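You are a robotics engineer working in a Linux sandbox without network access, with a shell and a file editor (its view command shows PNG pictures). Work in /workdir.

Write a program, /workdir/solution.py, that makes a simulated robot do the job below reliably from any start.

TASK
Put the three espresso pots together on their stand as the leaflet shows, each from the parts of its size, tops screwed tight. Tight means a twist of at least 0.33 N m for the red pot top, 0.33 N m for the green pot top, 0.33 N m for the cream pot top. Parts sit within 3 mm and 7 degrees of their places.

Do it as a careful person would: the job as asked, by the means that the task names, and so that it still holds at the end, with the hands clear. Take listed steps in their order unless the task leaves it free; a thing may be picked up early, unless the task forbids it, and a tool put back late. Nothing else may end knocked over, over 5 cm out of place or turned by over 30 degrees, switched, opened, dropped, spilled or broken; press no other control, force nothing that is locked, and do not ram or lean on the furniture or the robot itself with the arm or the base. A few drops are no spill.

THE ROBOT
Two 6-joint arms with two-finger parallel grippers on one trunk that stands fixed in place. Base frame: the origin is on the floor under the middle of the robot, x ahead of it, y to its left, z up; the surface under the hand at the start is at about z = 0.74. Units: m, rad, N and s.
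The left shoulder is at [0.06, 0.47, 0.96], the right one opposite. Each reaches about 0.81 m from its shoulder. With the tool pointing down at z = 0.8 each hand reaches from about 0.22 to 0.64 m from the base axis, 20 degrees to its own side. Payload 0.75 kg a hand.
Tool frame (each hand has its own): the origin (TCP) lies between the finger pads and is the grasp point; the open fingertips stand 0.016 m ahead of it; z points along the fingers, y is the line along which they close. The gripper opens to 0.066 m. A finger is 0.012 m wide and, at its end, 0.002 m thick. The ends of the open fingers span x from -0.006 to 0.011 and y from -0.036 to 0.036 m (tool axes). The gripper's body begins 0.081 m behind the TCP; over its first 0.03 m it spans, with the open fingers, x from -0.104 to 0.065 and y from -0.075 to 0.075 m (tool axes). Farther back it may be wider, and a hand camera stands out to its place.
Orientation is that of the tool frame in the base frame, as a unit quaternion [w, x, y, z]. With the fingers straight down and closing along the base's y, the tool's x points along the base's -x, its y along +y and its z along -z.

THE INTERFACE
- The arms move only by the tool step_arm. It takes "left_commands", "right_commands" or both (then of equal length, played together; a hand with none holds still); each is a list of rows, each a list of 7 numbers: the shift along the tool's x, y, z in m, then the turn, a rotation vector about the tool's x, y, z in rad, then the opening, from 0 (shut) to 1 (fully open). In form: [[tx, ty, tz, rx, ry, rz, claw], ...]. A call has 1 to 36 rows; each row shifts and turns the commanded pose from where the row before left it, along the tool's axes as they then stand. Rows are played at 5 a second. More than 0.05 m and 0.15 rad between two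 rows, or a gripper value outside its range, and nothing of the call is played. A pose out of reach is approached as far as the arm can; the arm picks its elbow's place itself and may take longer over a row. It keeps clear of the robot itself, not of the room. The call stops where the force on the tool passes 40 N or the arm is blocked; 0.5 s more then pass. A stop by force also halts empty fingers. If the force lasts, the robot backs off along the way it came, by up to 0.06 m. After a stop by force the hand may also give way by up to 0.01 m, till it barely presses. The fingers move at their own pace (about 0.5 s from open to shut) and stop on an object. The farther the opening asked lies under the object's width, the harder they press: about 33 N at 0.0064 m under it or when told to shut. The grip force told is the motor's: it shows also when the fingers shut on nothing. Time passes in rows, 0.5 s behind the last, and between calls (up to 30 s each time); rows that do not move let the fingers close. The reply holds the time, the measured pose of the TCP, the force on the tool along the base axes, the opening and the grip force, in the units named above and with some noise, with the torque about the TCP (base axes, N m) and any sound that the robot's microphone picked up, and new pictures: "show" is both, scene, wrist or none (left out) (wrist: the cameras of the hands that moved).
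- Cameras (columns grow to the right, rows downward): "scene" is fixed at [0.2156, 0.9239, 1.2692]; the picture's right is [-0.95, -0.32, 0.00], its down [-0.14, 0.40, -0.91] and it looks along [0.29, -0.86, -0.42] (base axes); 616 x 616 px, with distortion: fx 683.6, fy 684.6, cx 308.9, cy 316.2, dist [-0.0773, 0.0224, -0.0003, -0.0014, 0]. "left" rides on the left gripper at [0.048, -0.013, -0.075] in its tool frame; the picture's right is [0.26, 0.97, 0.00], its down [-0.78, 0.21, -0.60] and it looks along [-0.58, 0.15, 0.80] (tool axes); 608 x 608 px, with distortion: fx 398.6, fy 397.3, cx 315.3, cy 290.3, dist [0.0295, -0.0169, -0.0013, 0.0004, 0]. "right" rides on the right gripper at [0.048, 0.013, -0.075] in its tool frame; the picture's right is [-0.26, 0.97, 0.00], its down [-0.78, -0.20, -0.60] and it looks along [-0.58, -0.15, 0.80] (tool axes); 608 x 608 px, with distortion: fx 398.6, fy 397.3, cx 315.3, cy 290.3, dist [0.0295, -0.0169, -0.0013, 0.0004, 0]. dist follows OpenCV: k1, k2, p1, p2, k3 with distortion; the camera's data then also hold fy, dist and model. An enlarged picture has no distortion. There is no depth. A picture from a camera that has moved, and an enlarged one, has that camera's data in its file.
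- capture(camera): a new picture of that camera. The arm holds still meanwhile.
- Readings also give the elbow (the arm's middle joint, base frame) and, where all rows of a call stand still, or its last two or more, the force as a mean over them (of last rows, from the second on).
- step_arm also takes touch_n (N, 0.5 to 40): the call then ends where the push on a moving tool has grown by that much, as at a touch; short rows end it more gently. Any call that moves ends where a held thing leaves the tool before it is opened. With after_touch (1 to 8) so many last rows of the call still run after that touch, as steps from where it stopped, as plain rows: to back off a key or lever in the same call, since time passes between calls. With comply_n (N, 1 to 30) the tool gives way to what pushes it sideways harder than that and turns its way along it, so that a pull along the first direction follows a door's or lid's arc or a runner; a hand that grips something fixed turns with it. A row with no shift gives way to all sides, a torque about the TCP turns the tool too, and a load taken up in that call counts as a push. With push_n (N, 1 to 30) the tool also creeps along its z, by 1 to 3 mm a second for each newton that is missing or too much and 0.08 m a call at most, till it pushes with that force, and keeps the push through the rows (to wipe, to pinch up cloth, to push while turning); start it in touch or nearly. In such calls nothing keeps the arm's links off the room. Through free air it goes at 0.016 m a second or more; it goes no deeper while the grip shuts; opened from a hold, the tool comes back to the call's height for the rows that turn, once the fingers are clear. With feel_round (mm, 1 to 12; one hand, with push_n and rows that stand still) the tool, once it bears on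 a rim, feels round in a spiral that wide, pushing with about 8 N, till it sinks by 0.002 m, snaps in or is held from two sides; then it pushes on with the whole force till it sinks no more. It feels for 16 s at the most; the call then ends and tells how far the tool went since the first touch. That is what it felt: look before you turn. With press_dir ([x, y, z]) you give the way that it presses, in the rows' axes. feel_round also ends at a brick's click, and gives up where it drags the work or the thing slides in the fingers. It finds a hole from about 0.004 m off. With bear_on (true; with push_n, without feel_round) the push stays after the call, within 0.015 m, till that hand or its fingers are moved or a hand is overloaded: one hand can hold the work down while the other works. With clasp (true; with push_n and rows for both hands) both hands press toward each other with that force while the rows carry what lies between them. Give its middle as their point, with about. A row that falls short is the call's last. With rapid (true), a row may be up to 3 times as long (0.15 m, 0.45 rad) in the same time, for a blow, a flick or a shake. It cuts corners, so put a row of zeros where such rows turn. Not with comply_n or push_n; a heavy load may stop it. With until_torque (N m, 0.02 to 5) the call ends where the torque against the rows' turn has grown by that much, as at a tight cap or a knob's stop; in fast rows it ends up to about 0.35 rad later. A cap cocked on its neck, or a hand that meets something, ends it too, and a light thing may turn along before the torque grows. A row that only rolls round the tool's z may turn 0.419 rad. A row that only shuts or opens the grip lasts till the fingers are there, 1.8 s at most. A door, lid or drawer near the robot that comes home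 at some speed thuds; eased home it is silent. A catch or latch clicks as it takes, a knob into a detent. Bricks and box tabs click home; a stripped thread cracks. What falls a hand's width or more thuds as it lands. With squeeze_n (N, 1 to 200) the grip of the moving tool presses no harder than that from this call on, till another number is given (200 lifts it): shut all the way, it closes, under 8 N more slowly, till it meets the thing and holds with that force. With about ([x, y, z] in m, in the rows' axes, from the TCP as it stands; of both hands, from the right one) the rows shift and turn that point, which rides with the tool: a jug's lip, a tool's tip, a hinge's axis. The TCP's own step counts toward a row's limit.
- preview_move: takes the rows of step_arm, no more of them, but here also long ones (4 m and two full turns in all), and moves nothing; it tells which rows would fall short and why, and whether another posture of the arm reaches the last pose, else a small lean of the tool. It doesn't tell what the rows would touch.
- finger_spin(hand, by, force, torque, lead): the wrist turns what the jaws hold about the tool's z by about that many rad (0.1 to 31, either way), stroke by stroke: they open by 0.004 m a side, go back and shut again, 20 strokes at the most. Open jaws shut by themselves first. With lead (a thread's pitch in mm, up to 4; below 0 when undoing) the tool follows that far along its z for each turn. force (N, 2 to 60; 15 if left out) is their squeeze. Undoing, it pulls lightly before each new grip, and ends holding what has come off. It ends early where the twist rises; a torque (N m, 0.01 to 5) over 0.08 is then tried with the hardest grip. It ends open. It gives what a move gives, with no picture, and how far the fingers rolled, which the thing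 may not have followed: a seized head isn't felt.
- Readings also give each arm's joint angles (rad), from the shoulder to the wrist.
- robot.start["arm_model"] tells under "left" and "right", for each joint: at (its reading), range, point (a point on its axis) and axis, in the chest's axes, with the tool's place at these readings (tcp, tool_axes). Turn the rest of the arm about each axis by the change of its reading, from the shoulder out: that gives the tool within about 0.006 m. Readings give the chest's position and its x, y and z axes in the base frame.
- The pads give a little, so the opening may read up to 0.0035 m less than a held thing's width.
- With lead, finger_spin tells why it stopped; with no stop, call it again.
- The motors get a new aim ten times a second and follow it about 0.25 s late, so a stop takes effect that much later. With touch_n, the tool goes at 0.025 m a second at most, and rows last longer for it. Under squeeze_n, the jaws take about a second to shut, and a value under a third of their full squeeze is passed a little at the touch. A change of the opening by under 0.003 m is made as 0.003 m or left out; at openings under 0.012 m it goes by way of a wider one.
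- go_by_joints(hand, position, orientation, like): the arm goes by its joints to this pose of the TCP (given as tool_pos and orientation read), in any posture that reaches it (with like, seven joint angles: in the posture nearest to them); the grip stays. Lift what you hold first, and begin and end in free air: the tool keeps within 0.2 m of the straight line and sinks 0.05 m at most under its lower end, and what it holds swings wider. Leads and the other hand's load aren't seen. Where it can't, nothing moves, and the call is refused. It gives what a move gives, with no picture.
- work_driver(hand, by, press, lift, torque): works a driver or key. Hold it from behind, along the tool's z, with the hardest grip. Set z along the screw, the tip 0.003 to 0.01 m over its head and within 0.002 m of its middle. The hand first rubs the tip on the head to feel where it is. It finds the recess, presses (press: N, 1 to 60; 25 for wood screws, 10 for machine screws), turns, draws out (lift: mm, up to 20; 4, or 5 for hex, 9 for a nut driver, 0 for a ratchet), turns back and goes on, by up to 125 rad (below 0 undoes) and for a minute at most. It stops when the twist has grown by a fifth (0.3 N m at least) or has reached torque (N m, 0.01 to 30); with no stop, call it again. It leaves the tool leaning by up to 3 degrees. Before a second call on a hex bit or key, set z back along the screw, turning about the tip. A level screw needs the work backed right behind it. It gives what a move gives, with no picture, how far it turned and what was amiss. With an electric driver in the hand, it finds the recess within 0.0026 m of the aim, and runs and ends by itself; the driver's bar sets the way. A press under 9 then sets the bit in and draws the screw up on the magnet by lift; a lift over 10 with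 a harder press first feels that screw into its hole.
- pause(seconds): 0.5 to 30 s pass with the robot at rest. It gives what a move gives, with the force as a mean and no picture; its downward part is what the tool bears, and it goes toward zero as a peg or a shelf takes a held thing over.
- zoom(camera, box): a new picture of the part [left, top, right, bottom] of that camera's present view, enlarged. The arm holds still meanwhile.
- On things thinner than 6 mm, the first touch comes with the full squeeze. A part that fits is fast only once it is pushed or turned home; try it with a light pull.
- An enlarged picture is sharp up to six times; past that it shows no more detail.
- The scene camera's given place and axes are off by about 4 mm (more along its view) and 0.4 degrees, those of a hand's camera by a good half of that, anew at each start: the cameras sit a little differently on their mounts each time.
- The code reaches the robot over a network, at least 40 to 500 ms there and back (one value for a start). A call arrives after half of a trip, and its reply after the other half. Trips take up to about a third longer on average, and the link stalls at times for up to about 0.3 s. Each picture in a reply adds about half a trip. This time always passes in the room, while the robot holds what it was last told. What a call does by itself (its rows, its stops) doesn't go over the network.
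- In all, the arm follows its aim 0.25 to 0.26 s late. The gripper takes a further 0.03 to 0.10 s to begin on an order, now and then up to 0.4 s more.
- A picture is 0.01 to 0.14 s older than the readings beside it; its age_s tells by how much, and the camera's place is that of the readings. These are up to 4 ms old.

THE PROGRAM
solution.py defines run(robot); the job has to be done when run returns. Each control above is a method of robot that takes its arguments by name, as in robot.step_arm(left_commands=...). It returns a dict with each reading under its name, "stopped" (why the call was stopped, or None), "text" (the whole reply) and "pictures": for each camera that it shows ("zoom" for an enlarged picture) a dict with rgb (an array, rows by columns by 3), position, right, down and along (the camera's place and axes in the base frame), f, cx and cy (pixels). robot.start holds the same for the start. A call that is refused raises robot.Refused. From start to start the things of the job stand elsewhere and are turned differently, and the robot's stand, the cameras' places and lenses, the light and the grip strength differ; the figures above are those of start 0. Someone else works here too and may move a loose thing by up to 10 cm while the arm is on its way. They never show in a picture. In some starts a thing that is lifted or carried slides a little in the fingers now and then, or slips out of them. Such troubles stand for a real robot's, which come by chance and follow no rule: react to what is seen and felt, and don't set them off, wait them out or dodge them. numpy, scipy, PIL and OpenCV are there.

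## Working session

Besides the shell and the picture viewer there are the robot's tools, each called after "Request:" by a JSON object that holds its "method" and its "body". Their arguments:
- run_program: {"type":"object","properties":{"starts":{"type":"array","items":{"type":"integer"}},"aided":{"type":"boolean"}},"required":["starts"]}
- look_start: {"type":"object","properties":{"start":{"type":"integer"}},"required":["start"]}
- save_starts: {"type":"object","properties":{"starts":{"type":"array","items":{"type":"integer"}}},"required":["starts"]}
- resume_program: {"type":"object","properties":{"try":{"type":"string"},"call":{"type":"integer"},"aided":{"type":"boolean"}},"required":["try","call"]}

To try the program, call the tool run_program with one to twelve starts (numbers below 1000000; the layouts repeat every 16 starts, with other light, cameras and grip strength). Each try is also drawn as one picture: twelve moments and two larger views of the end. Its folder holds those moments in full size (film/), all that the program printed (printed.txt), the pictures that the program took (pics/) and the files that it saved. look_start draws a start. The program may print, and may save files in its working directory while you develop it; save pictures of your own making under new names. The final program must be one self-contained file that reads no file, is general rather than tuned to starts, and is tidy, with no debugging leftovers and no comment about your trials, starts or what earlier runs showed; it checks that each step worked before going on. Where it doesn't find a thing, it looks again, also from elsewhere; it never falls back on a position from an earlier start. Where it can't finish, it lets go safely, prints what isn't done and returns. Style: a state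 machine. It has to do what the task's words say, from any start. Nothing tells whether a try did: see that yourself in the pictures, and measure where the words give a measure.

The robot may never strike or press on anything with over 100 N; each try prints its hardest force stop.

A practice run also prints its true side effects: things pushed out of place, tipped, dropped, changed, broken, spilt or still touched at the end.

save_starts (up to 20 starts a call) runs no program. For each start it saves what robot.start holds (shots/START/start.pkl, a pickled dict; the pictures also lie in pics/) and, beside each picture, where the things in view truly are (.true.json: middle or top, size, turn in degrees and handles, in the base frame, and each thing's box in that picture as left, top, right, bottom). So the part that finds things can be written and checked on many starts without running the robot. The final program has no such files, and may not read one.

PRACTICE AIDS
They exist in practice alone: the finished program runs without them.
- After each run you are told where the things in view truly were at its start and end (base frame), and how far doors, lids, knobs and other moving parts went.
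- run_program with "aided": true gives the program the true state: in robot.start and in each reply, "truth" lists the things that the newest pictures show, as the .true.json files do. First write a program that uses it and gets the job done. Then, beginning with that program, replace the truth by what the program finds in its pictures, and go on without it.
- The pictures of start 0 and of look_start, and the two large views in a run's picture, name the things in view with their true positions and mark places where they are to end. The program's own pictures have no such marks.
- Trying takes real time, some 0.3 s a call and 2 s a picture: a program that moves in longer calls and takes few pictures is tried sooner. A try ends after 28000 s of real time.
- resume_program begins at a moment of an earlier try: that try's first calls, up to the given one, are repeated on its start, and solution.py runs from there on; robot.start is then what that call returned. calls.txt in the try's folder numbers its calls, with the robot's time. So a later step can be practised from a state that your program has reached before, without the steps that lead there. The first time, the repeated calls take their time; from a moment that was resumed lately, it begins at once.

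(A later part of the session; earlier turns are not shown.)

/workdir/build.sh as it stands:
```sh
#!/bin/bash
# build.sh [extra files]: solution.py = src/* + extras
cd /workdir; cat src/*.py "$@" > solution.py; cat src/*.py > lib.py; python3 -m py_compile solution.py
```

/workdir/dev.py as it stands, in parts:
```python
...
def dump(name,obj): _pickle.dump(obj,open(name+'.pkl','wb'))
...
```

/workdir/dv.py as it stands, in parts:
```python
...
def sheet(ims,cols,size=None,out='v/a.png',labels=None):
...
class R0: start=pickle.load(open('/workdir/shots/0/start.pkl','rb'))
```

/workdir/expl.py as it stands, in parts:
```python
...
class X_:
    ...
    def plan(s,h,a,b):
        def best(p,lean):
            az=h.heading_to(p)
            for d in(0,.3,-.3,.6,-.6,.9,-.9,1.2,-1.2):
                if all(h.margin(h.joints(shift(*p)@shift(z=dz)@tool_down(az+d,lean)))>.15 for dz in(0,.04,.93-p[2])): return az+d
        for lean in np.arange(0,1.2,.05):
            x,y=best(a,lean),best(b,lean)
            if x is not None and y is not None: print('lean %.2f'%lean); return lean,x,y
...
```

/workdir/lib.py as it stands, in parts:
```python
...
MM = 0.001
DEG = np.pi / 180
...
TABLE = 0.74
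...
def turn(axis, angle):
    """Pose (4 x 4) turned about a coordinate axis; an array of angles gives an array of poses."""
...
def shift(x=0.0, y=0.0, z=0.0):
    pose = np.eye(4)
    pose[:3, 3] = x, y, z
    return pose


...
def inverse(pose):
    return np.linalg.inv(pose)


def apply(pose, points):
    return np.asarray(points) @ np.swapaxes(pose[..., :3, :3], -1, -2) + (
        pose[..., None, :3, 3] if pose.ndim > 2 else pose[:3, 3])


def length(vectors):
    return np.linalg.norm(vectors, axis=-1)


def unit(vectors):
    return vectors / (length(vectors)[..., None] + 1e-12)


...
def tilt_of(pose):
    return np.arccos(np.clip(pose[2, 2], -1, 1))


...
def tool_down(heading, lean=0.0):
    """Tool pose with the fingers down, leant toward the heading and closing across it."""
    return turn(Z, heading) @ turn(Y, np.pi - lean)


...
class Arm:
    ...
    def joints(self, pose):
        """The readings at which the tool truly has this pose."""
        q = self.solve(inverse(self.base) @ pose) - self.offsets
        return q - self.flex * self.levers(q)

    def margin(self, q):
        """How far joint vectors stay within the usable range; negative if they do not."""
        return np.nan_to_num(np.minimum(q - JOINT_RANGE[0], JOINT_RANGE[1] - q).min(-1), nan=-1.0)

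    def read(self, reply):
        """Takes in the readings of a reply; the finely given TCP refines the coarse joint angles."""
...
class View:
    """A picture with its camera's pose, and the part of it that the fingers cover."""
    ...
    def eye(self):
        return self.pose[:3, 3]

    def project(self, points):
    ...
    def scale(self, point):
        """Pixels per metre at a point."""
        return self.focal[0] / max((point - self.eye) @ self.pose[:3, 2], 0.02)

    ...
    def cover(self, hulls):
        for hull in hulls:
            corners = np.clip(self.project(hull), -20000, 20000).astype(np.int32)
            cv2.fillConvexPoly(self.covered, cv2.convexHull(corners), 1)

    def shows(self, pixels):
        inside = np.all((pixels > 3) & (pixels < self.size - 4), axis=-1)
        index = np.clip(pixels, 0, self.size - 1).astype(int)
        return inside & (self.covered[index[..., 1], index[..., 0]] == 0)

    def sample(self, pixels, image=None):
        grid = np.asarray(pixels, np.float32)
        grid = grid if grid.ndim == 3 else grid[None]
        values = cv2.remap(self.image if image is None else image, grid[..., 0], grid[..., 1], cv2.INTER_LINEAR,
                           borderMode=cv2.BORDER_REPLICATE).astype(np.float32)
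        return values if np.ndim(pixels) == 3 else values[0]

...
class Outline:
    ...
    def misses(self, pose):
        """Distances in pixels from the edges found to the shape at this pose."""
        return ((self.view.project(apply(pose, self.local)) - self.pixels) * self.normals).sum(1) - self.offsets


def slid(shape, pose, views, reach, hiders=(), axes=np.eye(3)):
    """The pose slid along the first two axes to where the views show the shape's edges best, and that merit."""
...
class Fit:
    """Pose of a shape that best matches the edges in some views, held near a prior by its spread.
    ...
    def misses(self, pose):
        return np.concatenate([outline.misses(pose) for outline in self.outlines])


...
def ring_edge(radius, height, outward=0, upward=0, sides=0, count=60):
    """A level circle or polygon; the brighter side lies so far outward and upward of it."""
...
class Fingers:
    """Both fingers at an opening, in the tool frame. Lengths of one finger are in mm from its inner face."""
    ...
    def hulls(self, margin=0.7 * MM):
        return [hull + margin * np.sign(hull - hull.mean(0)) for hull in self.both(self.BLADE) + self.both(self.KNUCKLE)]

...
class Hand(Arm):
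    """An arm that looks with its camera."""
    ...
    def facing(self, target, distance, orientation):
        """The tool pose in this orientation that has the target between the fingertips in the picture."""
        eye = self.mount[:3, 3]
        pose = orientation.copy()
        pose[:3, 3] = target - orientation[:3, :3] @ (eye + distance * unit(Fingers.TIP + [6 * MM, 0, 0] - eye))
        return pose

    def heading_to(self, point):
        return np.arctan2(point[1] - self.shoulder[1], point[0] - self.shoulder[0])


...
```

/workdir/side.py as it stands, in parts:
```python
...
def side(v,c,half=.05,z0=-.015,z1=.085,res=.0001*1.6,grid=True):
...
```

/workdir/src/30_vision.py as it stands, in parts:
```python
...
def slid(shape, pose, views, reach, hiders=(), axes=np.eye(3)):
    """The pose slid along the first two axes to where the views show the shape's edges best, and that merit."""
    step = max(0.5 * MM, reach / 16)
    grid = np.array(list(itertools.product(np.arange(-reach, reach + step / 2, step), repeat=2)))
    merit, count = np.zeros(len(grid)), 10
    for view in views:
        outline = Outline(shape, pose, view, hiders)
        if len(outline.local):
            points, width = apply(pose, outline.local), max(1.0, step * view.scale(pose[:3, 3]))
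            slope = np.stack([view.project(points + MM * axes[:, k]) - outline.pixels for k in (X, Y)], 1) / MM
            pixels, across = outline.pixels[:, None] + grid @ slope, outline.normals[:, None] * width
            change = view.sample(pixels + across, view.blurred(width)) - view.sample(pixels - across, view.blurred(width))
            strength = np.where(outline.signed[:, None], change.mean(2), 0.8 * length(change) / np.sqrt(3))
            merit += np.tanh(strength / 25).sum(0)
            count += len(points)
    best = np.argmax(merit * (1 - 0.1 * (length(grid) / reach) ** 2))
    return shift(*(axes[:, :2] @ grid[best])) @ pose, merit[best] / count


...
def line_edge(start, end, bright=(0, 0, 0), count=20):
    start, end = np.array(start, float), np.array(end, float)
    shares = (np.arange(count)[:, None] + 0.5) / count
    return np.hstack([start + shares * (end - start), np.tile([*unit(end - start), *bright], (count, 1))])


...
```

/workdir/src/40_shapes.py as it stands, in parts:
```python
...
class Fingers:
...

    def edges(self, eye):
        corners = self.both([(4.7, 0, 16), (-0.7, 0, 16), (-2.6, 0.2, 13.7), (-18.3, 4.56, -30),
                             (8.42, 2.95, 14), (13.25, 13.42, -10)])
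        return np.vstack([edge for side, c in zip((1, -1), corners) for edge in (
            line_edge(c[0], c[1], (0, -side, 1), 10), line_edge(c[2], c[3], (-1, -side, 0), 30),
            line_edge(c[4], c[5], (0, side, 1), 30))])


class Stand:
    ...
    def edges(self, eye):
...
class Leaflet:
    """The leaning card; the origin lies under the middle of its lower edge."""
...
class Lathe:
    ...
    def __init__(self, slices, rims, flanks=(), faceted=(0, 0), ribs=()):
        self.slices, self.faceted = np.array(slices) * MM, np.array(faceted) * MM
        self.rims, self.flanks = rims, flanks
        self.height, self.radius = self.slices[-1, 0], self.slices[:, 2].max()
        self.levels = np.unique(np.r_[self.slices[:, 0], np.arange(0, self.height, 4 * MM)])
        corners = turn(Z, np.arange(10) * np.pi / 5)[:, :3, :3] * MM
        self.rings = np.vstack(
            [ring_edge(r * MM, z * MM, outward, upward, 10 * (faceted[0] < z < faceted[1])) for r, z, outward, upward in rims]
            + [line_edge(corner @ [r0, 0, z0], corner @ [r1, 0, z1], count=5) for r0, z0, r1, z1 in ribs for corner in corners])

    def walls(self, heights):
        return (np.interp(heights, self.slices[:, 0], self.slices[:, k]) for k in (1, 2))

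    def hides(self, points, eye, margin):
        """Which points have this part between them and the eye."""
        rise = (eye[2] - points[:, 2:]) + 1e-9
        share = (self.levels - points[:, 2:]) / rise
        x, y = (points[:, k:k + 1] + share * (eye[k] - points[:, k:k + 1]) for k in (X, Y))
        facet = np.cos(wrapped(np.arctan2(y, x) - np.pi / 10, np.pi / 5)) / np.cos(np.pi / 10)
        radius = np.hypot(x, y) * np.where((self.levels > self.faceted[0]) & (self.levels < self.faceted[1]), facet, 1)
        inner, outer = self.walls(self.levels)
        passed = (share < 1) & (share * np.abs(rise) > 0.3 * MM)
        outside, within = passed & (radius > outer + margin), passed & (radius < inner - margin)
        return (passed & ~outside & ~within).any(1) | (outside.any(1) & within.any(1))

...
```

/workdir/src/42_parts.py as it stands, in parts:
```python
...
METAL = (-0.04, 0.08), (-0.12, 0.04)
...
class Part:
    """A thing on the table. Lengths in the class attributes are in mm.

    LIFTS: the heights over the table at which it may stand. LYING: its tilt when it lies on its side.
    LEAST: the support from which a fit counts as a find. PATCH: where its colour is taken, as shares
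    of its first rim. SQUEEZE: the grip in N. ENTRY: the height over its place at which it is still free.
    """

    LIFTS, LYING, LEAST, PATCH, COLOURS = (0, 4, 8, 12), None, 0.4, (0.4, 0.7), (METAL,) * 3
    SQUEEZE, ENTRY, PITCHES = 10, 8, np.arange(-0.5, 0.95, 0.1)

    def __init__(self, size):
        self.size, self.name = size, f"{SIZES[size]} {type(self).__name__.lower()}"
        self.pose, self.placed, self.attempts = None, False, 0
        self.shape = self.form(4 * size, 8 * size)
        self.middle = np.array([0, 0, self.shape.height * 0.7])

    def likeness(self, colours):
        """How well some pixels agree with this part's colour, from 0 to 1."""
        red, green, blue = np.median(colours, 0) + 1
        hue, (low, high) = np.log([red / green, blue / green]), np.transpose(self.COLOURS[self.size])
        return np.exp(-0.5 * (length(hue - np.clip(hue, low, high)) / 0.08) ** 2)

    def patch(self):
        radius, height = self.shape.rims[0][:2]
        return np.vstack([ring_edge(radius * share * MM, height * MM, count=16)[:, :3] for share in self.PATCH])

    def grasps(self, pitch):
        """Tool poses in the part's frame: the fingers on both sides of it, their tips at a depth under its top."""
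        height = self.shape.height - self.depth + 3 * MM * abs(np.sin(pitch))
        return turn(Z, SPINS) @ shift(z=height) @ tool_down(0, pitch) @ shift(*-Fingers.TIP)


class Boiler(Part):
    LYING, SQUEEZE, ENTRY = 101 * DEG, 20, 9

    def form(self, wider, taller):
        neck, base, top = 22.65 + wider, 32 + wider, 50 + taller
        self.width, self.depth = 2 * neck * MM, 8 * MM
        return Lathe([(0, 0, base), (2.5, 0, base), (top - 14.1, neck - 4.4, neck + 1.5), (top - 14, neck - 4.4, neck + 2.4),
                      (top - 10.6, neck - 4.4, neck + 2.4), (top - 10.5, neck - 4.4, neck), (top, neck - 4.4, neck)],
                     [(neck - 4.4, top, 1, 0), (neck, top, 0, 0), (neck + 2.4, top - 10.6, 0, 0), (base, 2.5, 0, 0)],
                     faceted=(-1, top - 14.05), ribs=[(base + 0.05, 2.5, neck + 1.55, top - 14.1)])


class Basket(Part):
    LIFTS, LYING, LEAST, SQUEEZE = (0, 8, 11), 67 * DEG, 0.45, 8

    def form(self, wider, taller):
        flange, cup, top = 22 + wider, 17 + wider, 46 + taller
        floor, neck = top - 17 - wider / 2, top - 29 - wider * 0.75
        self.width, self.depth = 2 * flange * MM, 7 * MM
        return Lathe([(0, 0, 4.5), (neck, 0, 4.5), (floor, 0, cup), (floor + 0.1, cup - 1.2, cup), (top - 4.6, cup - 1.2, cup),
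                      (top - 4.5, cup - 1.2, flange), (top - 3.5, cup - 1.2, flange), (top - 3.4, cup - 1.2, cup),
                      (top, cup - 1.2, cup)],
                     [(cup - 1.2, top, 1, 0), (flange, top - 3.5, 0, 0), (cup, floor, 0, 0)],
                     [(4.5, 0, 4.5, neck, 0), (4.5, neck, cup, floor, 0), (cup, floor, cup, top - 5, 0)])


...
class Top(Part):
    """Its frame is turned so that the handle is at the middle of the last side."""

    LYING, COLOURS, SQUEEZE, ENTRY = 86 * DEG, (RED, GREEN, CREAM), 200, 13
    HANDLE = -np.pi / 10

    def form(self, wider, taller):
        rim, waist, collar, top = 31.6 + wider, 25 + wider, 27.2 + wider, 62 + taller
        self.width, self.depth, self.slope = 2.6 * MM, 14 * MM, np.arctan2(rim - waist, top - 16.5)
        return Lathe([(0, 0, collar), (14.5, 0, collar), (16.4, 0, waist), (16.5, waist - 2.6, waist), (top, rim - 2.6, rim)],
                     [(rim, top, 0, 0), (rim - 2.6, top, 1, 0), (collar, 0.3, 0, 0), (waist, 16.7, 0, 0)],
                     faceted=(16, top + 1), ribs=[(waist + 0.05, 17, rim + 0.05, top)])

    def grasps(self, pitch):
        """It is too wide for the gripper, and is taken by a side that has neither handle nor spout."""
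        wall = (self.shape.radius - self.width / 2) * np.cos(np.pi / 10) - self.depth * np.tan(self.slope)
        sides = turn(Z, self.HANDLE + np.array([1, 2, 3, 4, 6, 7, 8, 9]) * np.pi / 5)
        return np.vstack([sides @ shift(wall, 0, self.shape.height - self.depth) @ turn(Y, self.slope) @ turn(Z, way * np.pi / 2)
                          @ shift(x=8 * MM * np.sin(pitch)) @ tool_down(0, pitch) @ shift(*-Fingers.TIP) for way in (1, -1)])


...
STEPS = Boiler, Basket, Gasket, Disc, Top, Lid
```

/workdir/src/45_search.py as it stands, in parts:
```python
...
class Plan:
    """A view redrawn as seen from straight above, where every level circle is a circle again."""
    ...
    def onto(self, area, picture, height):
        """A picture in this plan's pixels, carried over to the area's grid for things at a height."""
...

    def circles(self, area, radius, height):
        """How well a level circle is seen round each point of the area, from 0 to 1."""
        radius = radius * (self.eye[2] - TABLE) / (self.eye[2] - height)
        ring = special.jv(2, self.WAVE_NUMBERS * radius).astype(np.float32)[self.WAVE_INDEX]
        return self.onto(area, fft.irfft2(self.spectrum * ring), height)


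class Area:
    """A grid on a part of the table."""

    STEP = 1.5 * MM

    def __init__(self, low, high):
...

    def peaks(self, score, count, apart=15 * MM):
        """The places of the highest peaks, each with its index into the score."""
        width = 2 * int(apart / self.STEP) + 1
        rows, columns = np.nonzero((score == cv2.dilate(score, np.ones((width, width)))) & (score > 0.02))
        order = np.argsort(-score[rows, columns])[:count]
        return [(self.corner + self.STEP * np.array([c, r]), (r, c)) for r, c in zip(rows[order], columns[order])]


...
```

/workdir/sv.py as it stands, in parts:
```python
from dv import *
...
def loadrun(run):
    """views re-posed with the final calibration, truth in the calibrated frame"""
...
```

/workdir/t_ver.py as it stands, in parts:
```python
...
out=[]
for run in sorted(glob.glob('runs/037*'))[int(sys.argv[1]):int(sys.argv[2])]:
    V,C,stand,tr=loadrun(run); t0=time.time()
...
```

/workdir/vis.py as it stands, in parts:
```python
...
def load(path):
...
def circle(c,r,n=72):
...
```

```bash
cd /workdir && python3 - <<'EOF'
s=open('src/45_search.py').read()
s=s.replace('''        return self.onto(area, fft.irfft2(self.spectrum * ring), height)
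''','''        return self.onto(area, fft.irfft2(self.spectrum * ring), height)

    def clutter(self, area, height):
        """How much there is round each point of the area of edges that run in all directions."""
        total, real, imaginary = (cv2.GaussianBlur(layer.astype(np.float32), (0, 0), 11 * MM / self.STEP)
                                  for layer in (np.abs(self.edges), self.edges.real, self.edges.imag))
        return self.onto(area, total - np.hypot(real, imaginary), height)
''')
s=s.replace('''    def peaks(self''','''    def clear(self, score, parts):
        """Wipes out the score where these parts are."""
        for part in parts:
            place = (apply(part.pose, part.middle)[:2] - self.corner) / self.STEP
            cv2.circle(score, place.astype(int).tolist(), int((part.shape.radius + 8 * MM) / self.STEP), 0, -1)
        return score

    def peaks(self''')
s+='''

def best_views(part, pose, views, count):
    """The views that show most of the part, from the nearest."""
    points = apply(pose, part.shape.rings[:60:5, :3])
    shown = [view.shows(view.project(points)).mean() for view in views]
    worth = [share ** 2 * view.scale(pose[:3, 3]) * unit(view.eye - pose[:3, 3])[2] for share, view in zip(shown, views)]
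    return [views[k] for k in np.argsort(worth)[::-1][:count] if shown[k] > 0.25]


def spun(part, pose, view, reach, hiders=()):
    """The pose slid, and turned about the part's axis, to where the view shows the part best."""
    spins = np.arange(4) * np.pi / 20 if part.shape.faceted[1] else [0]
    return max((slid(part.shape, pose @ turn(Z, spin), [view], reach, hiders) for spin in spins), key=lambda s: s[1])[0]


def judged(part, pose, views, hiders=(), reach=7 * MM):
    """The part's pose near this one, and by how much the views bear it out more than a find needs."""
    fits, colours = [], [np.zeros((0, 3))]
    for view in best_views(part, pose, views, 3):
        fits.append(Fit(part.shape, spun(part, pose, view, reach, hiders), [0.006, 0.006, 0.004, 0.08, 0.08, 0.3], [view],
                        np.array([4, 3, 2, 1.5]) * MM, hiders))
        pixels = view.project(apply(fits[-1].pose, part.patch()))
        colours.append(view.sample(pixels)[view.shows(pixels)])
    colours = np.vstack(colours)
    if not len(colours):
        return pose, -1.0
    hits = np.array([fit.support * (fit.count + 10) for fit in fits])
    support = hits.sum() / (sum(fit.count for fit in fits) + 10 * len(fits))
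    return fits[hits.argmax()].pose, support * part.likeness(colours) - part.LEAST


class Search:
    """A search for parts in some views of an area."""

    def __init__(self, views, area):
        self.views, self.area, self.plans = views, area, [Plan(view) for view in views]

    def mean(self, pictures, height):
        return sum(pictures) / (0.5 + sum(plan.onto(self.area, plan.shown, height) for plan in self.plans))

    def standing(self, part, known):
        """Poses at which the part's rims seem to show."""
        rims = [(radius * MM * (0.97 if part.shape.is_faceted(z * MM) else 1), z * MM) for radius, z, *_ in part.shape.rims[:2]]
        levels = TABLE + np.array(part.LIFTS) * MM
        scores = np.array([sum(self.mean([plan.circles(self.area, radius, level + z) for plan in self.plans], level + z)
                               for radius, z in rims) for level in levels])
        return [shift(*place, levels[scores[:, row, column].argmax()])
                for place, (row, column) in self.area.peaks(self.area.clear(scores.max(0), known), 12)]

    def toppled(self, part, known):
        """Poses at which the part, not upright, fits something that is unaccounted for."""
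        level, found = TABLE + 20 * MM, []
        score = self.area.clear(self.mean([plan.clutter(self.area, level) for plan in self.plans], level), known)
        for place, _ in self.area.peaks(score, 16, 20 * MM):
            for resting in part.restings():
                poses = shift(*place, TABLE + 2 * MM) @ turn(Z, np.arange(24) * np.pi / 12) @ resting
                found += [max((slid(part.shape, pose, [view], 20 * MM) for pose in poses), key=lambda s: s[1])
                          for view in best_views(part, poses[0], self.views, 2)]
        return [pose for pose, _ in sorted(found, key=lambda s: -s[1])[:6]]

    def find(self, wanted, known):
        """Gives a pose to each wanted part that is seen, the surest first. Returns the others."""
        wanted, known = list(wanted), list(known)
        for propose in (self.standing, self.toppled):
            finds = [(*judged(part, pose, self.views, near(known, pose)), part)
                     for part in wanted for pose in propose(part, known)]
            for pose, merit, part in sorted(finds, key=lambda find: -find[1]):
                if merit > 0 and part in wanted and not any(part.clashes(pose, other) for other in known):
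                    part.pose, part.merit = pose, merit
                    wanted.remove(part)
                    known.append(part)
        return wanted


def near(parts, pose, distance=0.12):
    return [part for part in parts if length(part.pose[:2, 3] - pose[:2, 3]) < distance]
'''
open('src/45_search.py','w').write(s)
s=open('src/40_shapes.py').read()
s=s.replace("10 * (faceted[0] < z < faceted[1]))","10 * self.is_faceted(z * MM))")
s=s.replace('''    def walls(self''','''    def is_faceted(self, height):
        return (height > self.faceted[0]) & (height < self.faceted[1])

    def walls(self''')
s=s.replace("np.where((self.levels > self.faceted[0]) & (self.levels < self.faceted[1]), facet, 1)","np.where(self.is_faceted(self.levels), facet, 1)")
open('src/40_shapes.py','w').write(s)
s=open('src/42_parts.py').read()
s=s.replace("LYING: its tilt when it lies on its side.","TOPPLED: the tilts, in degrees, at which it may lie.")
s=s.replace("LIFTS, LYING, LEAST, PATCH, COLOURS = (0, 4, 8, 12), None,","LIFTS, TOPPLED, LEAST, PATCH, COLOURS = (0, 4, 8, 12), (),")
s=s.replace("LYING, SQUEEZE, ENTRY = 101 * DEG,","TOPPLED, SQUEEZE, ENTRY = (101,),").replace("LIFTS, LYING, LEAST, SQUEEZE = (0, 8, 11), 67 * DEG,","LIFTS, TOPPLED, LEAST, SQUEEZE = (0, 8, 11), (67,),")
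s=s.replace("LYING, COLOURS, SQUEEZE, ENTRY = 86 * DEG,","TOPPLED, COLOURS, SQUEEZE, ENTRY = (86,),")
s=s.replace('''    def grasps(self, pitch):
        """Tool poses in''','''    def lowest(self, pose):
        """The height of its lowest point at a pose."""
        return pose[2, 3] + (self.shape.slices[:, 0] * pose[2, 2] - self.shape.slices[:, 2] * np.sin(tilt_of(pose))).min()

    def restings(self):
        """Its poses when it has toppled onto the origin."""
        poses = [turn(Y, tilt * DEG) @ turn(Z, np.pi / 10) for tilt in self.TOPPLED]
        return [shift(*-apply(pose, self.middle)[:2], -self.lowest(pose)) @ pose for pose in poses]

    def clashes(self, pose, other):
        """Whether it would be in the other part's place at this pose."""
        apart = length((apply(pose, self.middle) - apply(other.pose, other.middle))[:2])
        return apart < 0.7 * (self.shape.radius + other.shape.radius) and not (isinstance(self, Cup) and isinstance(other, Basket)
                                                                                or isinstance(self, Basket) and isinstance(other, Cup))

    def grasps(self, pitch):
        """Tool poses in''',1)
open('src/42_parts.py','w').write(s)
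EOF
./build.sh; cat > t_find.py <<'EOF'
from sv import *
runs=sorted(glob.glob('runs/038*')+glob.glob('runs/039*')+(glob.glob('runs/037*') if 0 else []),key=lambda r:int(r.split('start')[1]))
for i in map(int,sys.argv[1:]):
    run=runs[i]; V,C,stand,tr=loadrun(run); t0=time.time()
    parts=[K(k) for K in STEPS+(Cup,) for k in range(3)]
    miss=Search(V,Area(np.array([.22,-.72]),np.array([.88,.66]))).find(parts,[])
    out=[]
    for p in parts:
        key=(type(p).__name__.lower(),p.size)
        if p.pose is None: out.append('MISS '+p.name); continue
        s='%s%d %.2f'%(key[0][:3],p.size,p.merit)
        if key in tr:
            c=apply(p.pose,[0,0,p.shape.height/2]); e=c-tr[key]['c']; dt=tilt_of(p.pose)/DEG-tr[key]['tilt']
            if length(e[:2])>.008 or abs(e[2])>.006 or abs(dt)>6: out.append(s+' ERR %s t%d/%d'%(np.round(e*1e3).astype(int).tolist(),tilt_of(p.pose)/DEG,tr[key]['tilt'])); continue
        if p.merit<.12: out.append(s)
    print(i,'%.0fs'%(time.time()-t0),'; '.join(out),flush=True)
    pickle.dump({(type(p).__name__,p.size):p.pose for p in parts},open(run+'/found.pkl','wb'))
EOF
(OMP_NUM_THREADS=1 python3 t_find.py 0 1 2 3 4 5 6 7 > /tmp/a.txt 2>&1 &); OMP_NUM_THREADS=1 python3 t_find.py 8 9 10 11 12 13 14 15 > /tmp/b.txt 2>&1; sleep 15; cat /tmp/a.txt /tmp/b.txt
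```

```text
0 25s dis0 0.11
1 22s 
2 23s top2 0.09; MISS medium cup
3 23s top1 0.10; MISS large cup
4 23s 
5 37s MISS medium basket; gas1 0.22 ERR [6, -2, -9] t4/0; MISS medium top; lid0 0.09 ERR [5, -3, -2] t1/16
6 23s top2 0.12; MISS medium cup
7 32s bas0 0.14 ERR [-6, 7, 7] t2/0; MISS small top
8 50s MISS small basket; bas1 0.12; top2 0.07
9 25s dis0 0.20 ERR [1, -3, -7] t0/0; top0 0.12
10 38s MISS large boiler; MISS small top; lid0 0.10 ERR [-1, 3, 0] t1/15
11 30s boi2 0.13 ERR [-4, 4, -3] t2/12; MISS large basket; MISS medium gasket; top0 0.07; top1 0.01
12 21s MISS large cup
13 28s top2 0.01; MISS large cup
14 30s boi0 0.12 ERR [5, 6, -1] t0/13; boi1 0.00 ERR [304, -285, -3] t100/0
15 19s top1 0.02; top2 0.03; lid0 0.04 ERR [0, -1, -8] t6/15
```

```bash
cd /workdir && cat > t_show.py <<'EOF'
from sv import *
runs=sorted(glob.glob('runs/038*')+glob.glob('runs/039*'),key=lambda r:int(r.split('start')[1]))
K={c.__name__.lower():c for c in STEPS+(Cup,)}
ims=[];lab=[]
def crop(v,f,c,r=.06):
    u=v.project(c); h=int(r*v.scale(c)); k=130/h
    M=np.array([[k,0,130-k*u[0]],[0,k,130-k*u[1]]]); im=cv2.warpAffine(v.rgb,M,(260,260),flags=cv2.INTER_CUBIC)
    if f is not None:
        o=f.outlines[0]
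        for p,s,e in zip(v.project(apply(f.pose,o.local))@M[:,:2].T+M[:,2],o.strengths,o.misses(f.pose)):
            cv2.circle(im,(int(p[0]*16),int(p[1]*16)),12,(0,0,255) if (s>2 and abs(e)<1.2) else (255,0,255),-1,cv2.LINE_AA,4)
    return im
for a in sys.argv[1:]:
    i,kind,k,*xy=a.split(','); V,C,stand,tr=loadrun(runs[int(i)]); p=K[kind](int(k)); F=pickle.load(open(runs[int(i)]+'/found.pkl','rb'))[K[kind].__name__,int(k)]
    if xy: P=shift(float(xy[0]),float(xy[1]),.745)
    elif (kind,int(k)) in tr: P=shift(*tr[kind,int(k)]['c'])@shift(z=-p.shape.height/2)
    else: P=F
    vs=best_views(p,P,V,3)
    for v in vs:
        f=Fit(p.shape,spun(p,P,v,.007),[.006,.006,.004,.08,.08,.3],[v],np.array([4,3,2,1.5])*MM)
        px=v.project(apply(f.pose,p.patch())); col=np.median(v.sample(px),0)+1
        ims.append(crop(v,f,apply(P,p.middle))); lab.append('%s %.2f n%d h%.2f %.2f'%(a[:10],f.support,f.count,np.log(col[0]/col[1]),np.log(col[2]/col[1])))
    for _ in range(3-len(vs)): ims.append(np.zeros((260,260,3),np.uint8)); lab.append('')
sheet(ims,6,labels=lab)
EOF
python3 t_show.py 5,basket,1 8,basket,0 10,boiler,2 11,gasket,1 14,boiler,1 11,top,1 13,top,2 15,top,1 15,lid,0 14,boiler,0
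```

```text
(no output)
```

View /workdir/v/a.png

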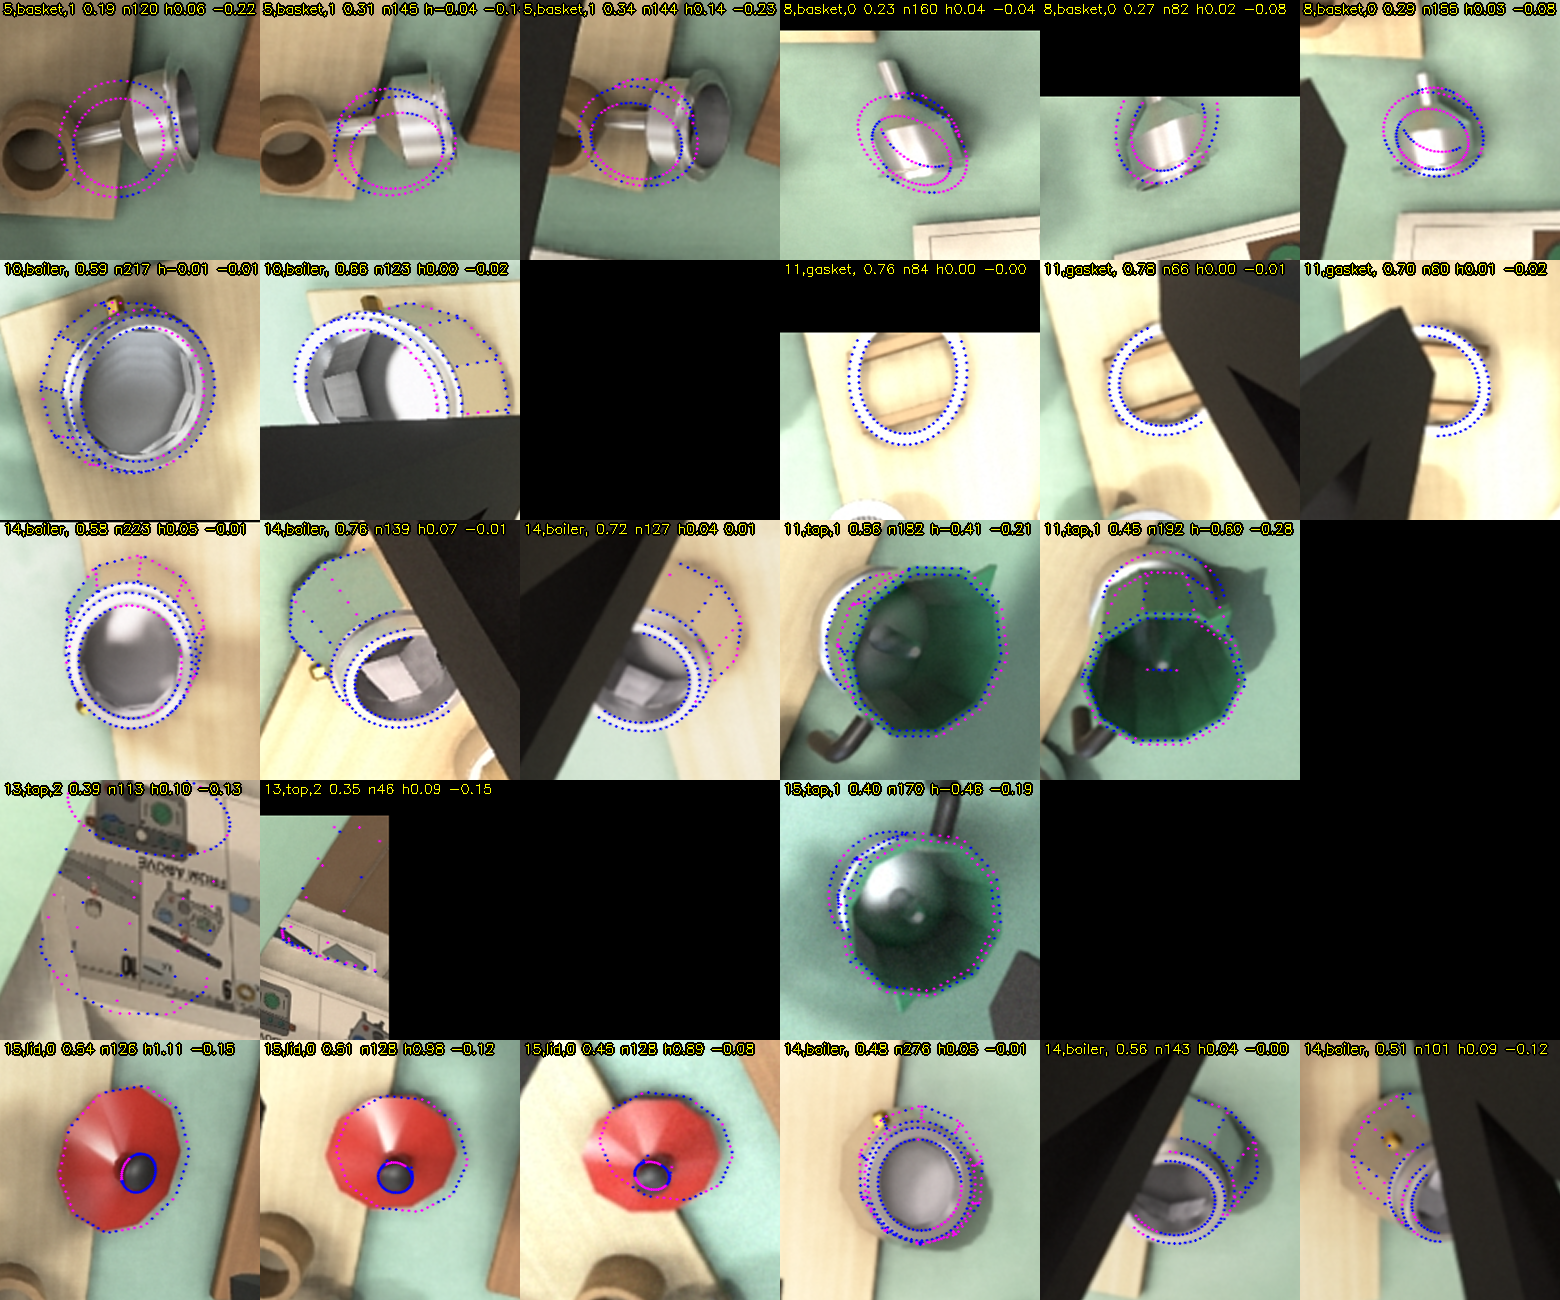

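```bash
cd /workdir && cat > t_cov.py <<'EOF'
from dv import *
H=[Hand(R0,s) for s in('left','right')]
xs=np.arange(.28,.81,.04); ys=np.arange(-.64,.6,.04)
def views(spots,dist,op=.066):
    V=[]
    for h in H:
        for dy,x in spots:
            c=np.array([x,-h.mirror*dy,TABLE]);az=h.heading_to(c)
            for lean in np.arange(-.25,.9,.05):
                P=h.facing(c,dist,tool_down(az*.6,lean))
                if h.margin(h.joints(P))>.08:break
            v=View(h.lens,P@h.mount); v.cover([apply(P,x) for x in Fingers(op).hulls()]); V.append(v)
    return V
def cov(V):
    g=np.array([[x,y,.8] for x in xs for y in ys]); r=ring_edge(.036,0,count=12)[:,:3]
    return sum(v.shows(v.project(g[:,None]+r)).mean(1)**3 for v in V).reshape(len(xs),-1)
for spots,dist in ((((.08,.39),(.3,.39),(.52,.39),(.46,.58),(.16,.58),(.1,.76),(.31,.76),(.52,.76)),.38),
  ([(y,x) for x in(.38,.57,.76) for y in(.09,.3,.52)],.42),([(y,x) for x in(.37,.5,.65,.8) for y in((.06,.3,.54) if x in(.37,.65) else (.17,.45))],.42)):
    c=cov(views(spots,dist)); print(c.min(),np.percentile(c,5),c.mean())
    print('\n'.join(''.join('%d'%min(9,round(k*2)) for k in r) for r in c))
EOF
python3 t_cov.py
```

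```text
0.2141203703703704 0.619212962962963 2.460384131251067
2222111111122124442122111111122
2222443322343322222334322334322
1222444433432222222223434444422
0123431223432223432223432213422
0233321123432235453223432112333
1444441145444566866444453214444
4444443466446655455664466434444
3334443454566764446766545434443
3334445533577886568877533444443
4456668556799999899999765576665
4456789867999999999999966898765
3467878977888999999988877887866
2567668877877999999977877886666
3666677765878999999987857777666
0.3686342592592592 1.0841145833333334 3.200499498634579
2222433222334433333443322233422
2223444434443322222334443444422
1124444355432222322223454344432
1134432234442235553224443223443
2454442245443588888534454224344
4444664566667977777976665546644
3445665677667966667976666656654
3456654567777887878877776545654
4565556567787999999988776655556
5666788789999999999999997788666
6666889999999999999999999998766
5567889999999999999999999998876
4567789999899999999999899998676
4666699998899999999999889999666
0.7181712962962963 1.2930555555555556 3.614525996330432
2223433222334433433443322233422
2233444433433223432233433444432
1446543444433336753333434434544
3446534656664566866546655543564
4445433568855565556555876533454
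5344434666656675557665655633444
4454576755699999899999656766555
4446898756899999999999865778764
3467888987999999999999978988875
3599877989999999999999999977998
3788889999999999999999999998888
7888999999999999999999999999888
7678999999999999999999999999987
6679999999999999999999998999987
```

```bash
cd /workdir && python3 - <<'EOF'
s=open('t_cov.py').read()
s=s[:s.index('for spots,dist')].replace(".mean(1)**3 for",".mean(1)**3*np.clip(unit(v.eye-g)[:,2]/.8,0,1)**3 for")
s+='''
for spots,dist in (([(y,x) for x in(.33,.5,.7) for y in(.09,.3,.52)],.42),([(.08,.34),(.3,.34),(.54,.34),(.44,.48),(.18,.48),(.08,.62),(.32,.62),(.56,.62),(.44,.76),(.2,.76)],.42)):
    V=views(spots,dist); c=cov(V); print(c.min(),np.percentile(c,5),c.mean(),np.round([v.eye[2] for v in V[:10]],2))
    print('\\n'.join(''.join('%d'%min(9,round(k*2)) for k in r) for r in c))
'''
open('t_cov.py','w').write(s)
EOF
python3 t_cov.py
```

```text
0.6203703703703705 1.2026184661770498 2.7637614970682605 [1.15 1.15 1.15 1.13 1.15 1.15 1.07 1.1  1.11 1.15]
1223444444433222222233444444432
2124443355432223432223455334432
2345532345543367875334554323544
3445663457767777877776765436654
4445665667667877677876676656654
3346665567666877677866676546654
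3456553556665788988755665435565
4666565676887999999978766556566
4556787777889999999998877778665
4556788888888989998988878888765
3456668677768878887886777676665
3455556566666777777765565565555
2444455444556677677665544455444
3334455434446566566554443455443
0.5426038054342909 1.3098958333333333 2.9314448907608686 [1.15 1.15 1.15 1.15 1.14 1.09 1.13 1.14 1.09 1.07]
2223444334443223232233443344432
1434444454433233533223444444433
1446643445564456865446554434664
4445433578654565556545786533454
5444433667756665556665776633444
4434656765577998889877556755543
4445877756999997779999955767854
4448898756888998799988865788874
3479876887977889998877978867896
3588877998877899999877999977787
4677767999976789998767999976777
4556768878776777777667787886765
3445667656666766666766655676654
3335565545556665556665554566553
```

```bash
cd /workdir && cat > t_rank.py <<'EOF'
from sv import *
runs=sorted(glob.glob('runs/038*')+glob.glob('runs/039*'),key=lambda r:int(r.split('start')[1]))
res={}
for i in map(int,sys.argv[1:]):
    V,C,stand,tr=loadrun(runs[i]); S=Search(V,Area(np.array([.255,-.72]),np.array([.86,.66]))); A=S.area
    for K in(Boiler,Basket,Gasket,Disc,Lid):
        for k in range(3):
            p=K(k); t=tr[K.__name__.lower(),k]
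            if t['tilt']>30: continue
            rims = [(radius * MM * (0.97 if p.shape.is_faceted(z * MM) else 1), z * MM) for radius, z, *_ in p.shape.rims[:2]]
            out={}
            for lv in TABLE+np.array(p.LIFTS)*MM:
                m=np.array([sum(pl.circles(A,r,lv+z) for r,z in rims)/len(rims) for pl in S.plans]); c=np.array([pl.onto(A,pl.shown,lv+rims[0][1]) for pl in S.plans])
                mp=np.maximum(m,0); d=np.array([cv2.dilate(x,np.ones((3,3))) for x in mp])
                for n,x in dict(mean=m.sum(0)/(c.sum(0)+.5),mx=m.max(0),sq=(mp**2).sum(0)/(c.sum(0)+1),sqd=(d**2).sum(0)/(c.sum(0)+1),cube=(d**3).sum(0)/(c.sum(0)+1),cube0=(d**3).sum(0),q4=(d**4).sum(0)/(c.sum(0)+1)).items(): out[n]=np.maximum(out.get(n,0),x)
            for n,x in out.items():
                pk=A.peaks(x/x.max(),60); r=[j for j,(pl,_) in enumerate(pk) if length(pl-t['c'][:2])<(.009 if t['tilt']<3 else .014)]
                res.setdefault(n,[]).append((r[0] if r else 99,i,p.name))
for n,r in res.items(): print(n,np.mean([min(x[0],30) for x in r]).round(2),sorted(r)[::-1][:6])
EOF
(OMP_NUM_THREADS=1 python3 t_rank.py 0 1 2 3 4 5 6 7 > /tmp/a.txt 2>&1 &); OMP_NUM_THREADS=1 python3 t_rank.py 8 9 10 11 12 13 14 15 > /tmp/b.txt 2>&1; sleep 5; cat /tmp/a.txt /tmp/b.txt
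```

```text
mean 1.24 [(99, 5, 'medium gasket'), (10, 1, 'small boiler'), (6, 0, 'small disc'), (4, 7, 'medium disc'), (4, 6, 'large basket'), (4, 5, 'large gasket')]
mx 1.66 [(21, 7, 'large boiler'), (18, 7, 'medium disc'), (14, 1, 'small boiler'), (13, 4, 'large boiler'), (10, 6, 'large boiler'), (8, 0, 'small boiler')]
sq 0.65 [(11, 1, 'small boiler'), (7, 7, 'large boiler'), (7, 4, 'large boiler'), (6, 7, 'medium disc'), (3, 1, 'medium disc'), (3, 0, 'large boiler')]
sqd 1.45 [(99, 5, 'medium gasket'), (23, 1, 'small boiler'), (10, 7, 'large boiler'), (9, 5, 'large gasket'), (8, 6, 'medium disc'), (8, 4, 'large boiler')]
cube 2.03 [(99, 1, 'small boiler'), (30, 7, 'large boiler'), (24, 7, 'medium disc'), (18, 4, 'large boiler'), (16, 5, 'medium boiler'), (13, 1, 'medium boiler')]
cube0 2.66 [(51, 1, 'small boiler'), (39, 7, 'large boiler'), (36, 7, 'medium disc'), (32, 4, 'large boiler'), (29, 6, 'large boiler'), (18, 5, 'large boiler')]
q4 2.34 [(99, 1, 'small boiler'), (40, 7, 'medium disc'), (36, 7, 'large boiler'), (27, 4, 'large boiler'), (17, 0, 'small boiler'), (16, 5, 'medium boiler')]
mean 2.38 [(99, 13, 'medium gasket'), (99, 11, 'medium gasket'), (99, 8, 'large basket'), (13, 10, 'large boiler'), (8, 13, 'large disc'), (8, 13, 'large boiler')]
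mx 1.81 [(13, 9, 'medium disc'), (12, 13, 'large boiler'), (11, 15, 'large boiler'), (11, 11, 'medium gasket'), (9, 11, 'medium disc'), (8, 14, 'large boiler')]
sq 0.72 [(5, 15, 'small boiler'), (5, 8, 'small disc'), (4, 14, 'medium boiler'), (4, 10, 'medium basket'), (4, 10, 'large boiler'), (4, 8, 'large boiler')]
sqd 1.26 [(11, 8, 'large boiler'), (10, 10, 'medium disc'), (8, 10, 'medium basket'), (8, 10, 'large boiler'), (7, 15, 'large boiler'), (7, 14, 'medium disc')]
cube 1.9 [(21, 15, 'small boiler'), (18, 8, 'large boiler'), (14, 14, 'medium boiler'), (11, 8, 'medium disc'), (10, 15, 'medium boiler'), (10, 14, 'large boiler')]
cube0 2.85 [(28, 10, 'large boiler'), (27, 10, 'medium basket'), (20, 11, 'medium gasket'), (15, 9, 'medium disc'), (14, 8, 'medium disc'), (13, 14, 'medium boiler')]
q4 2.98 [(30, 15, 'small boiler'), (25, 13, 'large boiler'), (23, 14, 'medium boiler'), (19, 10, 'small boiler'), (18, 13, 'medium boiler'), (18, 8, 'large boiler')]
```

```bash
cd /workdir && python3 - <<'EOF'
s=open('src/45_search.py').read()
a=s.index('def judged'); 
s=s[:a]+'''def judged(part, pose, views, hiders=(), reach=7 * MM):
    """The part's pose near this one, and by how much the views bear it out more than a find needs."""
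    fits, colours = [], [np.zeros((0, 3))]
    for view in best_views(part, pose, views, 3):
        fits.append(Fit(part.shape, spun(part, pose, view, reach, hiders), [0.006, 0.006, 0.004, 0.08, 0.08, 0.3], [view],
                        np.array([4, 3, 2, 1.5]) * MM, hiders))
        pixels = view.project(apply(fits[-1].pose, part.patch()))
        colours.append(view.sample(pixels)[view.shows(pixels)])
    colours = np.vstack(colours)
    if not len(colours):
        return pose, -1.0
    hits = np.array([fit.support * (fit.count + 10) for fit in fits])
    support = hits.sum() / (sum(fit.count for fit in fits) + 10 * len(fits))
    return fits[hits.argmax()].pose, support * part.likeness(colours, pose) - part.LEAST


def leant(part, pose):
    """The pose tipped each way about the part's rim, as when it stands on the edge of a board."""
    pivots = pose @ shift(z=part.shape.rims[0][1] * MM) @ turn(Z, np.arange(6) * np.pi / 3)
    return pivots @ turn(Y, 12 * DEG) @ inverse(pivots) @ pose


def near(parts, pose, distance=0.12):
    return [part for part in parts if length(part.pose[:2, 3] - pose[:2, 3]) < distance]


class Search:
    """A search for parts in some views of an area."""

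    def __init__(self, views, area):
        self.views, self.area, self.plans = views, area, [Plan(view) for view in views]

    def pooled(self, scores, height):
        shown = sum(plan.onto(self.area, plan.shown, height) for plan in self.plans)
        return np.sqrt(sum(np.maximum(score, 0) ** 2 for score in scores) / (1 + shown))

    def judge(self, part, poses, known):
        return sorted((judged(part, pose, self.views, near(known, pose)) for pose in poses), key=lambda find: -find[1])

    def standing(self, part, known):
        """Finds at the places where the part's rims seem to show."""
        rims = [(radius * MM * (0.97 if part.shape.is_faceted(z * MM) else 1), z * MM) for radius, z, *_ in part.shape.rims[:2]]
        levels = TABLE + np.array(part.LIFTS) * MM
        scores = np.array([self.pooled((sum(plan.circles(self.area, radius, level + z) for radius, z in rims)
                                        for plan in self.plans), level + rims[0][1]) for level in levels])
        finds = self.judge(part, [shift(*place, levels[scores[:, row, column].argmax()]) for place, (row, column)
                                  in self.area.peaks(self.area.clear(scores.max(0), known), 16)], known)
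        doubtful = [pose for pose, merit in finds[:2] if part.shape.faceted[1] and -0.15 < merit and finds[0][1] < 0.25]
        return finds + [find for pose in doubtful for find in self.judge(part, leant(part, pose), known)]

    def toppled(self, part, known):
        """Finds of the part, not upright, at the places where something is unaccounted for."""
        level, found = TABLE + 20 * MM, []
        score = self.area.clear(self.pooled((plan.clutter(self.area, level) for plan in self.plans), level), known)
        for place, _ in self.area.peaks(score, 16, 20 * MM):
            for resting in part.restings():
                poses = shift(*place, TABLE + 2 * MM) @ turn(Z, np.arange(24) * np.pi / 12) @ resting
                for view in best_views(part, poses[0], self.views, 2):
                    found += sorted((slid(part.shape, pose, [view], 20 * MM) for pose in poses), key=lambda s: -s[1])[:2]
        return self.judge(part, [pose for pose, _ in sorted(found, key=lambda s: -s[1])[:16]], known)

    def find(self, wanted, known):
        """Gives a pose to each wanted part that is seen, the surest first. Returns the others."""
        wanted, known = list(wanted), list(known)
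        for method in (self.standing, self.toppled):
            finds = [(merit, part, pose) for part in wanted for pose, merit in method(part, known)]
            for merit, part, pose in sorted(finds, key=lambda find: -find[0]):
                if merit > 0 and part in wanted and not any(part.clashes(pose, other) for other in known):
                    part.pose, part.merit = pose, merit
                    wanted.remove(part)
                    known.append(part)
        return wanted


def find_leaflet(views, stand):
    """The leaflet's pose behind the stand; None if it isn't seen."""
    poses = shift(0.71, stand[1, 3], TABLE) @ turn(Z, np.arange(-20, 21, 4) * DEG)
    start = max((slid(Leaflet(), pose, views, 0.13) for pose in poses), key=lambda s: s[1])[0]
    fit = Fit(Leaflet(), start, [0.02, 0.02, 0.002, 0.005, 0.005, 0.1], views, np.array([10, 7, 5, 3, 2]) * MM)
    return fit.pose, fit.support
'''
open('src/45_search.py','w').write(s)
s=open('src/30_vision.py').read()
s=s.replace("    step = max(0.5 * MM, reach / 16)\n","    step = max(0.5 * MM, reach / 16, 1 / max(view.scale(pose[:3, 3]) for view in views))\n")
open('src/30_vision.py','w').write(s)
s=open('src/42_parts.py').read()
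s=s.replace('''    def likeness(self, colours):
        """How well some pixels agree with this part's colour, from 0 to 1."""
''','''    def likeness(self, colours, pose):
        """How well some pixels agree with this part's colour, from 0 to 1. Metal on its side mirrors the table."""
        if self.COLOURS[self.size] == METAL and tilt_of(pose) > 45 * DEG:
            return 1.0
''')
open('src/42_parts.py','w').write(s)
s=open('src/40_shapes.py').read()
s=s.replace('''
    def edges(self, eye):
        corners = apply(self.FACE, np.array([(0, 1, 1), (0, 1, 0), (0, -1, 0), (0, -1, 1)]) * [0, self.HALF_WIDTH, self.HEIGHT])
        return np.vstack([line_edge(a, b, count=40) for a, b in zip(corners, corners[1:])])''','''    CORNERS = apply(FACE, np.array([(0, 1, 1), (0, 1, 0), (0, -1, 0), (0, -1, 1)]) * [0, HALF_WIDTH, HEIGHT])

    def edges(self, eye):
        return np.vstack([line_edge(a, b, count=40) for a, b in zip(self.CORNERS, self.CORNERS[1:])])''')
open('src/40_shapes.py','w').write(s)
s=open('t_find.py').read()
s=s.replace("    parts=[","    leaf,sup=find_leaflet(C+V,stand); tl=time.time()-t0\n    for v in V: v.cover([apply(leaf,Leaflet.CORNERS)])\n    parts=[").replace("[.22,-.72]),np.array([.88,.66]","[.255,-.72]),np.array([.86,.66]")
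s=s.replace("print(i,'%.0fs'%(time.time()-t0)","print(i,'%.0fs %.0fs leaf %.2f'%(time.time()-t0,tl,sup),leaf[:2,3]").replace("for p in parts},open","for p in parts}|dict(leaf=leaf,stand=stand),open")
open('t_find.py','w').write(s)
EOF
./build.sh; cat > both.sh <<'EOF'
#!/bin/bash
export OMP_NUM_THREADS=1 OPENBLAS_NUM_THREADS=1
python3 $1 0 1 2 3 4 5 6 7 > /tmp/a.txt 2>&1 &
python3 $1 8 9 10 11 12 13 14 15 > /tmp/b.txt 2>&1; wait; cat /tmp/a.txt /tmp/b.txt
EOF
chmod +x both.sh; ./both.sh t_find.py
```

```text
0 25s 1s leaf 0.74 [ 0.727 -0.078] dis0 0.14 ERR [3, 1, -8] t0/0
1 23s 1s leaf 0.73 [0.68  0.159] dis1 0.22 ERR [2, 0, -8] t0/0
2 25s 1s leaf 0.79 [0.659 0.01 ] MISS medium cup
3 24s 1s leaf 0.86 [ 0.656 -0.078] MISS large cup
4 26s 1s leaf 0.78 [ 0.656 -0.04 ] 
5 34s 1s leaf 0.80 [ 0.647 -0.018] bas1 0.03 ERR [-4, 3, 0] t67/75; top1 0.03
6 26s 1s leaf 0.84 [ 0.705 -0.063] MISS medium cup
7 24s 1s leaf 0.89 [0.779 0.103] bas0 0.14 ERR [-7, 7, 7] t2/0; top0 0.11
8 47s 1s leaf 0.72 [ 0.681 -0.035] MISS small basket; bas1 0.12; top2 0.03
9 26s 1s leaf 0.81 [ 0.778 -0.017] dis0 0.19 ERR [2, -4, -12] t2/0; top0 0.09
10 24s 1s leaf 0.77 [ 0.694 -0.09 ] 
11 38s 1s leaf 0.85 [0.741 0.041] bas2 0.01
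12 23s 1s leaf 0.84 [ 0.667 -0.044] MISS large cup
13 25s 1s leaf 0.85 [0.688 0.045] boi2 0.10 ERR [2, 3, 2] t8/0; MISS large cup
14 25s 1s leaf 0.72 [ 0.69  -0.107] 
15 20s 1s leaf 0.79 [0.649 0.107] dis0 0.22 ERR [-1, -1, -7] t0/0; top1 0.06
```

```bash
cd /workdir && python3 - <<'EOF'
s=open('t_show.py').read()
s=s.replace("    elif (kind,int(k)) in tr:","    elif F is None and (kind,int(k)) in tr and tr[kind,int(k)]['tilt']>30:\n        P=max(((slid(p.shape,q,best_views(p,q,V,1),.02)) for q in shift(*tr[kind,int(k)]['c'][:2],TABLE)@turn(Z,np.arange(24)*np.pi/12)@p.restings()[0]),key=lambda s:s[1])[0]\n    elif F is None:")
s=s.replace("r=.06","r=.05")
open('t_show.py','w').write(s)
EOF
python3 t_show.py 5,basket,1 8,basket,0 8,basket,1 11,basket,2 7,basket,0 5,top,1 8,top,2 15,top,1
```

```text
(no output)
```

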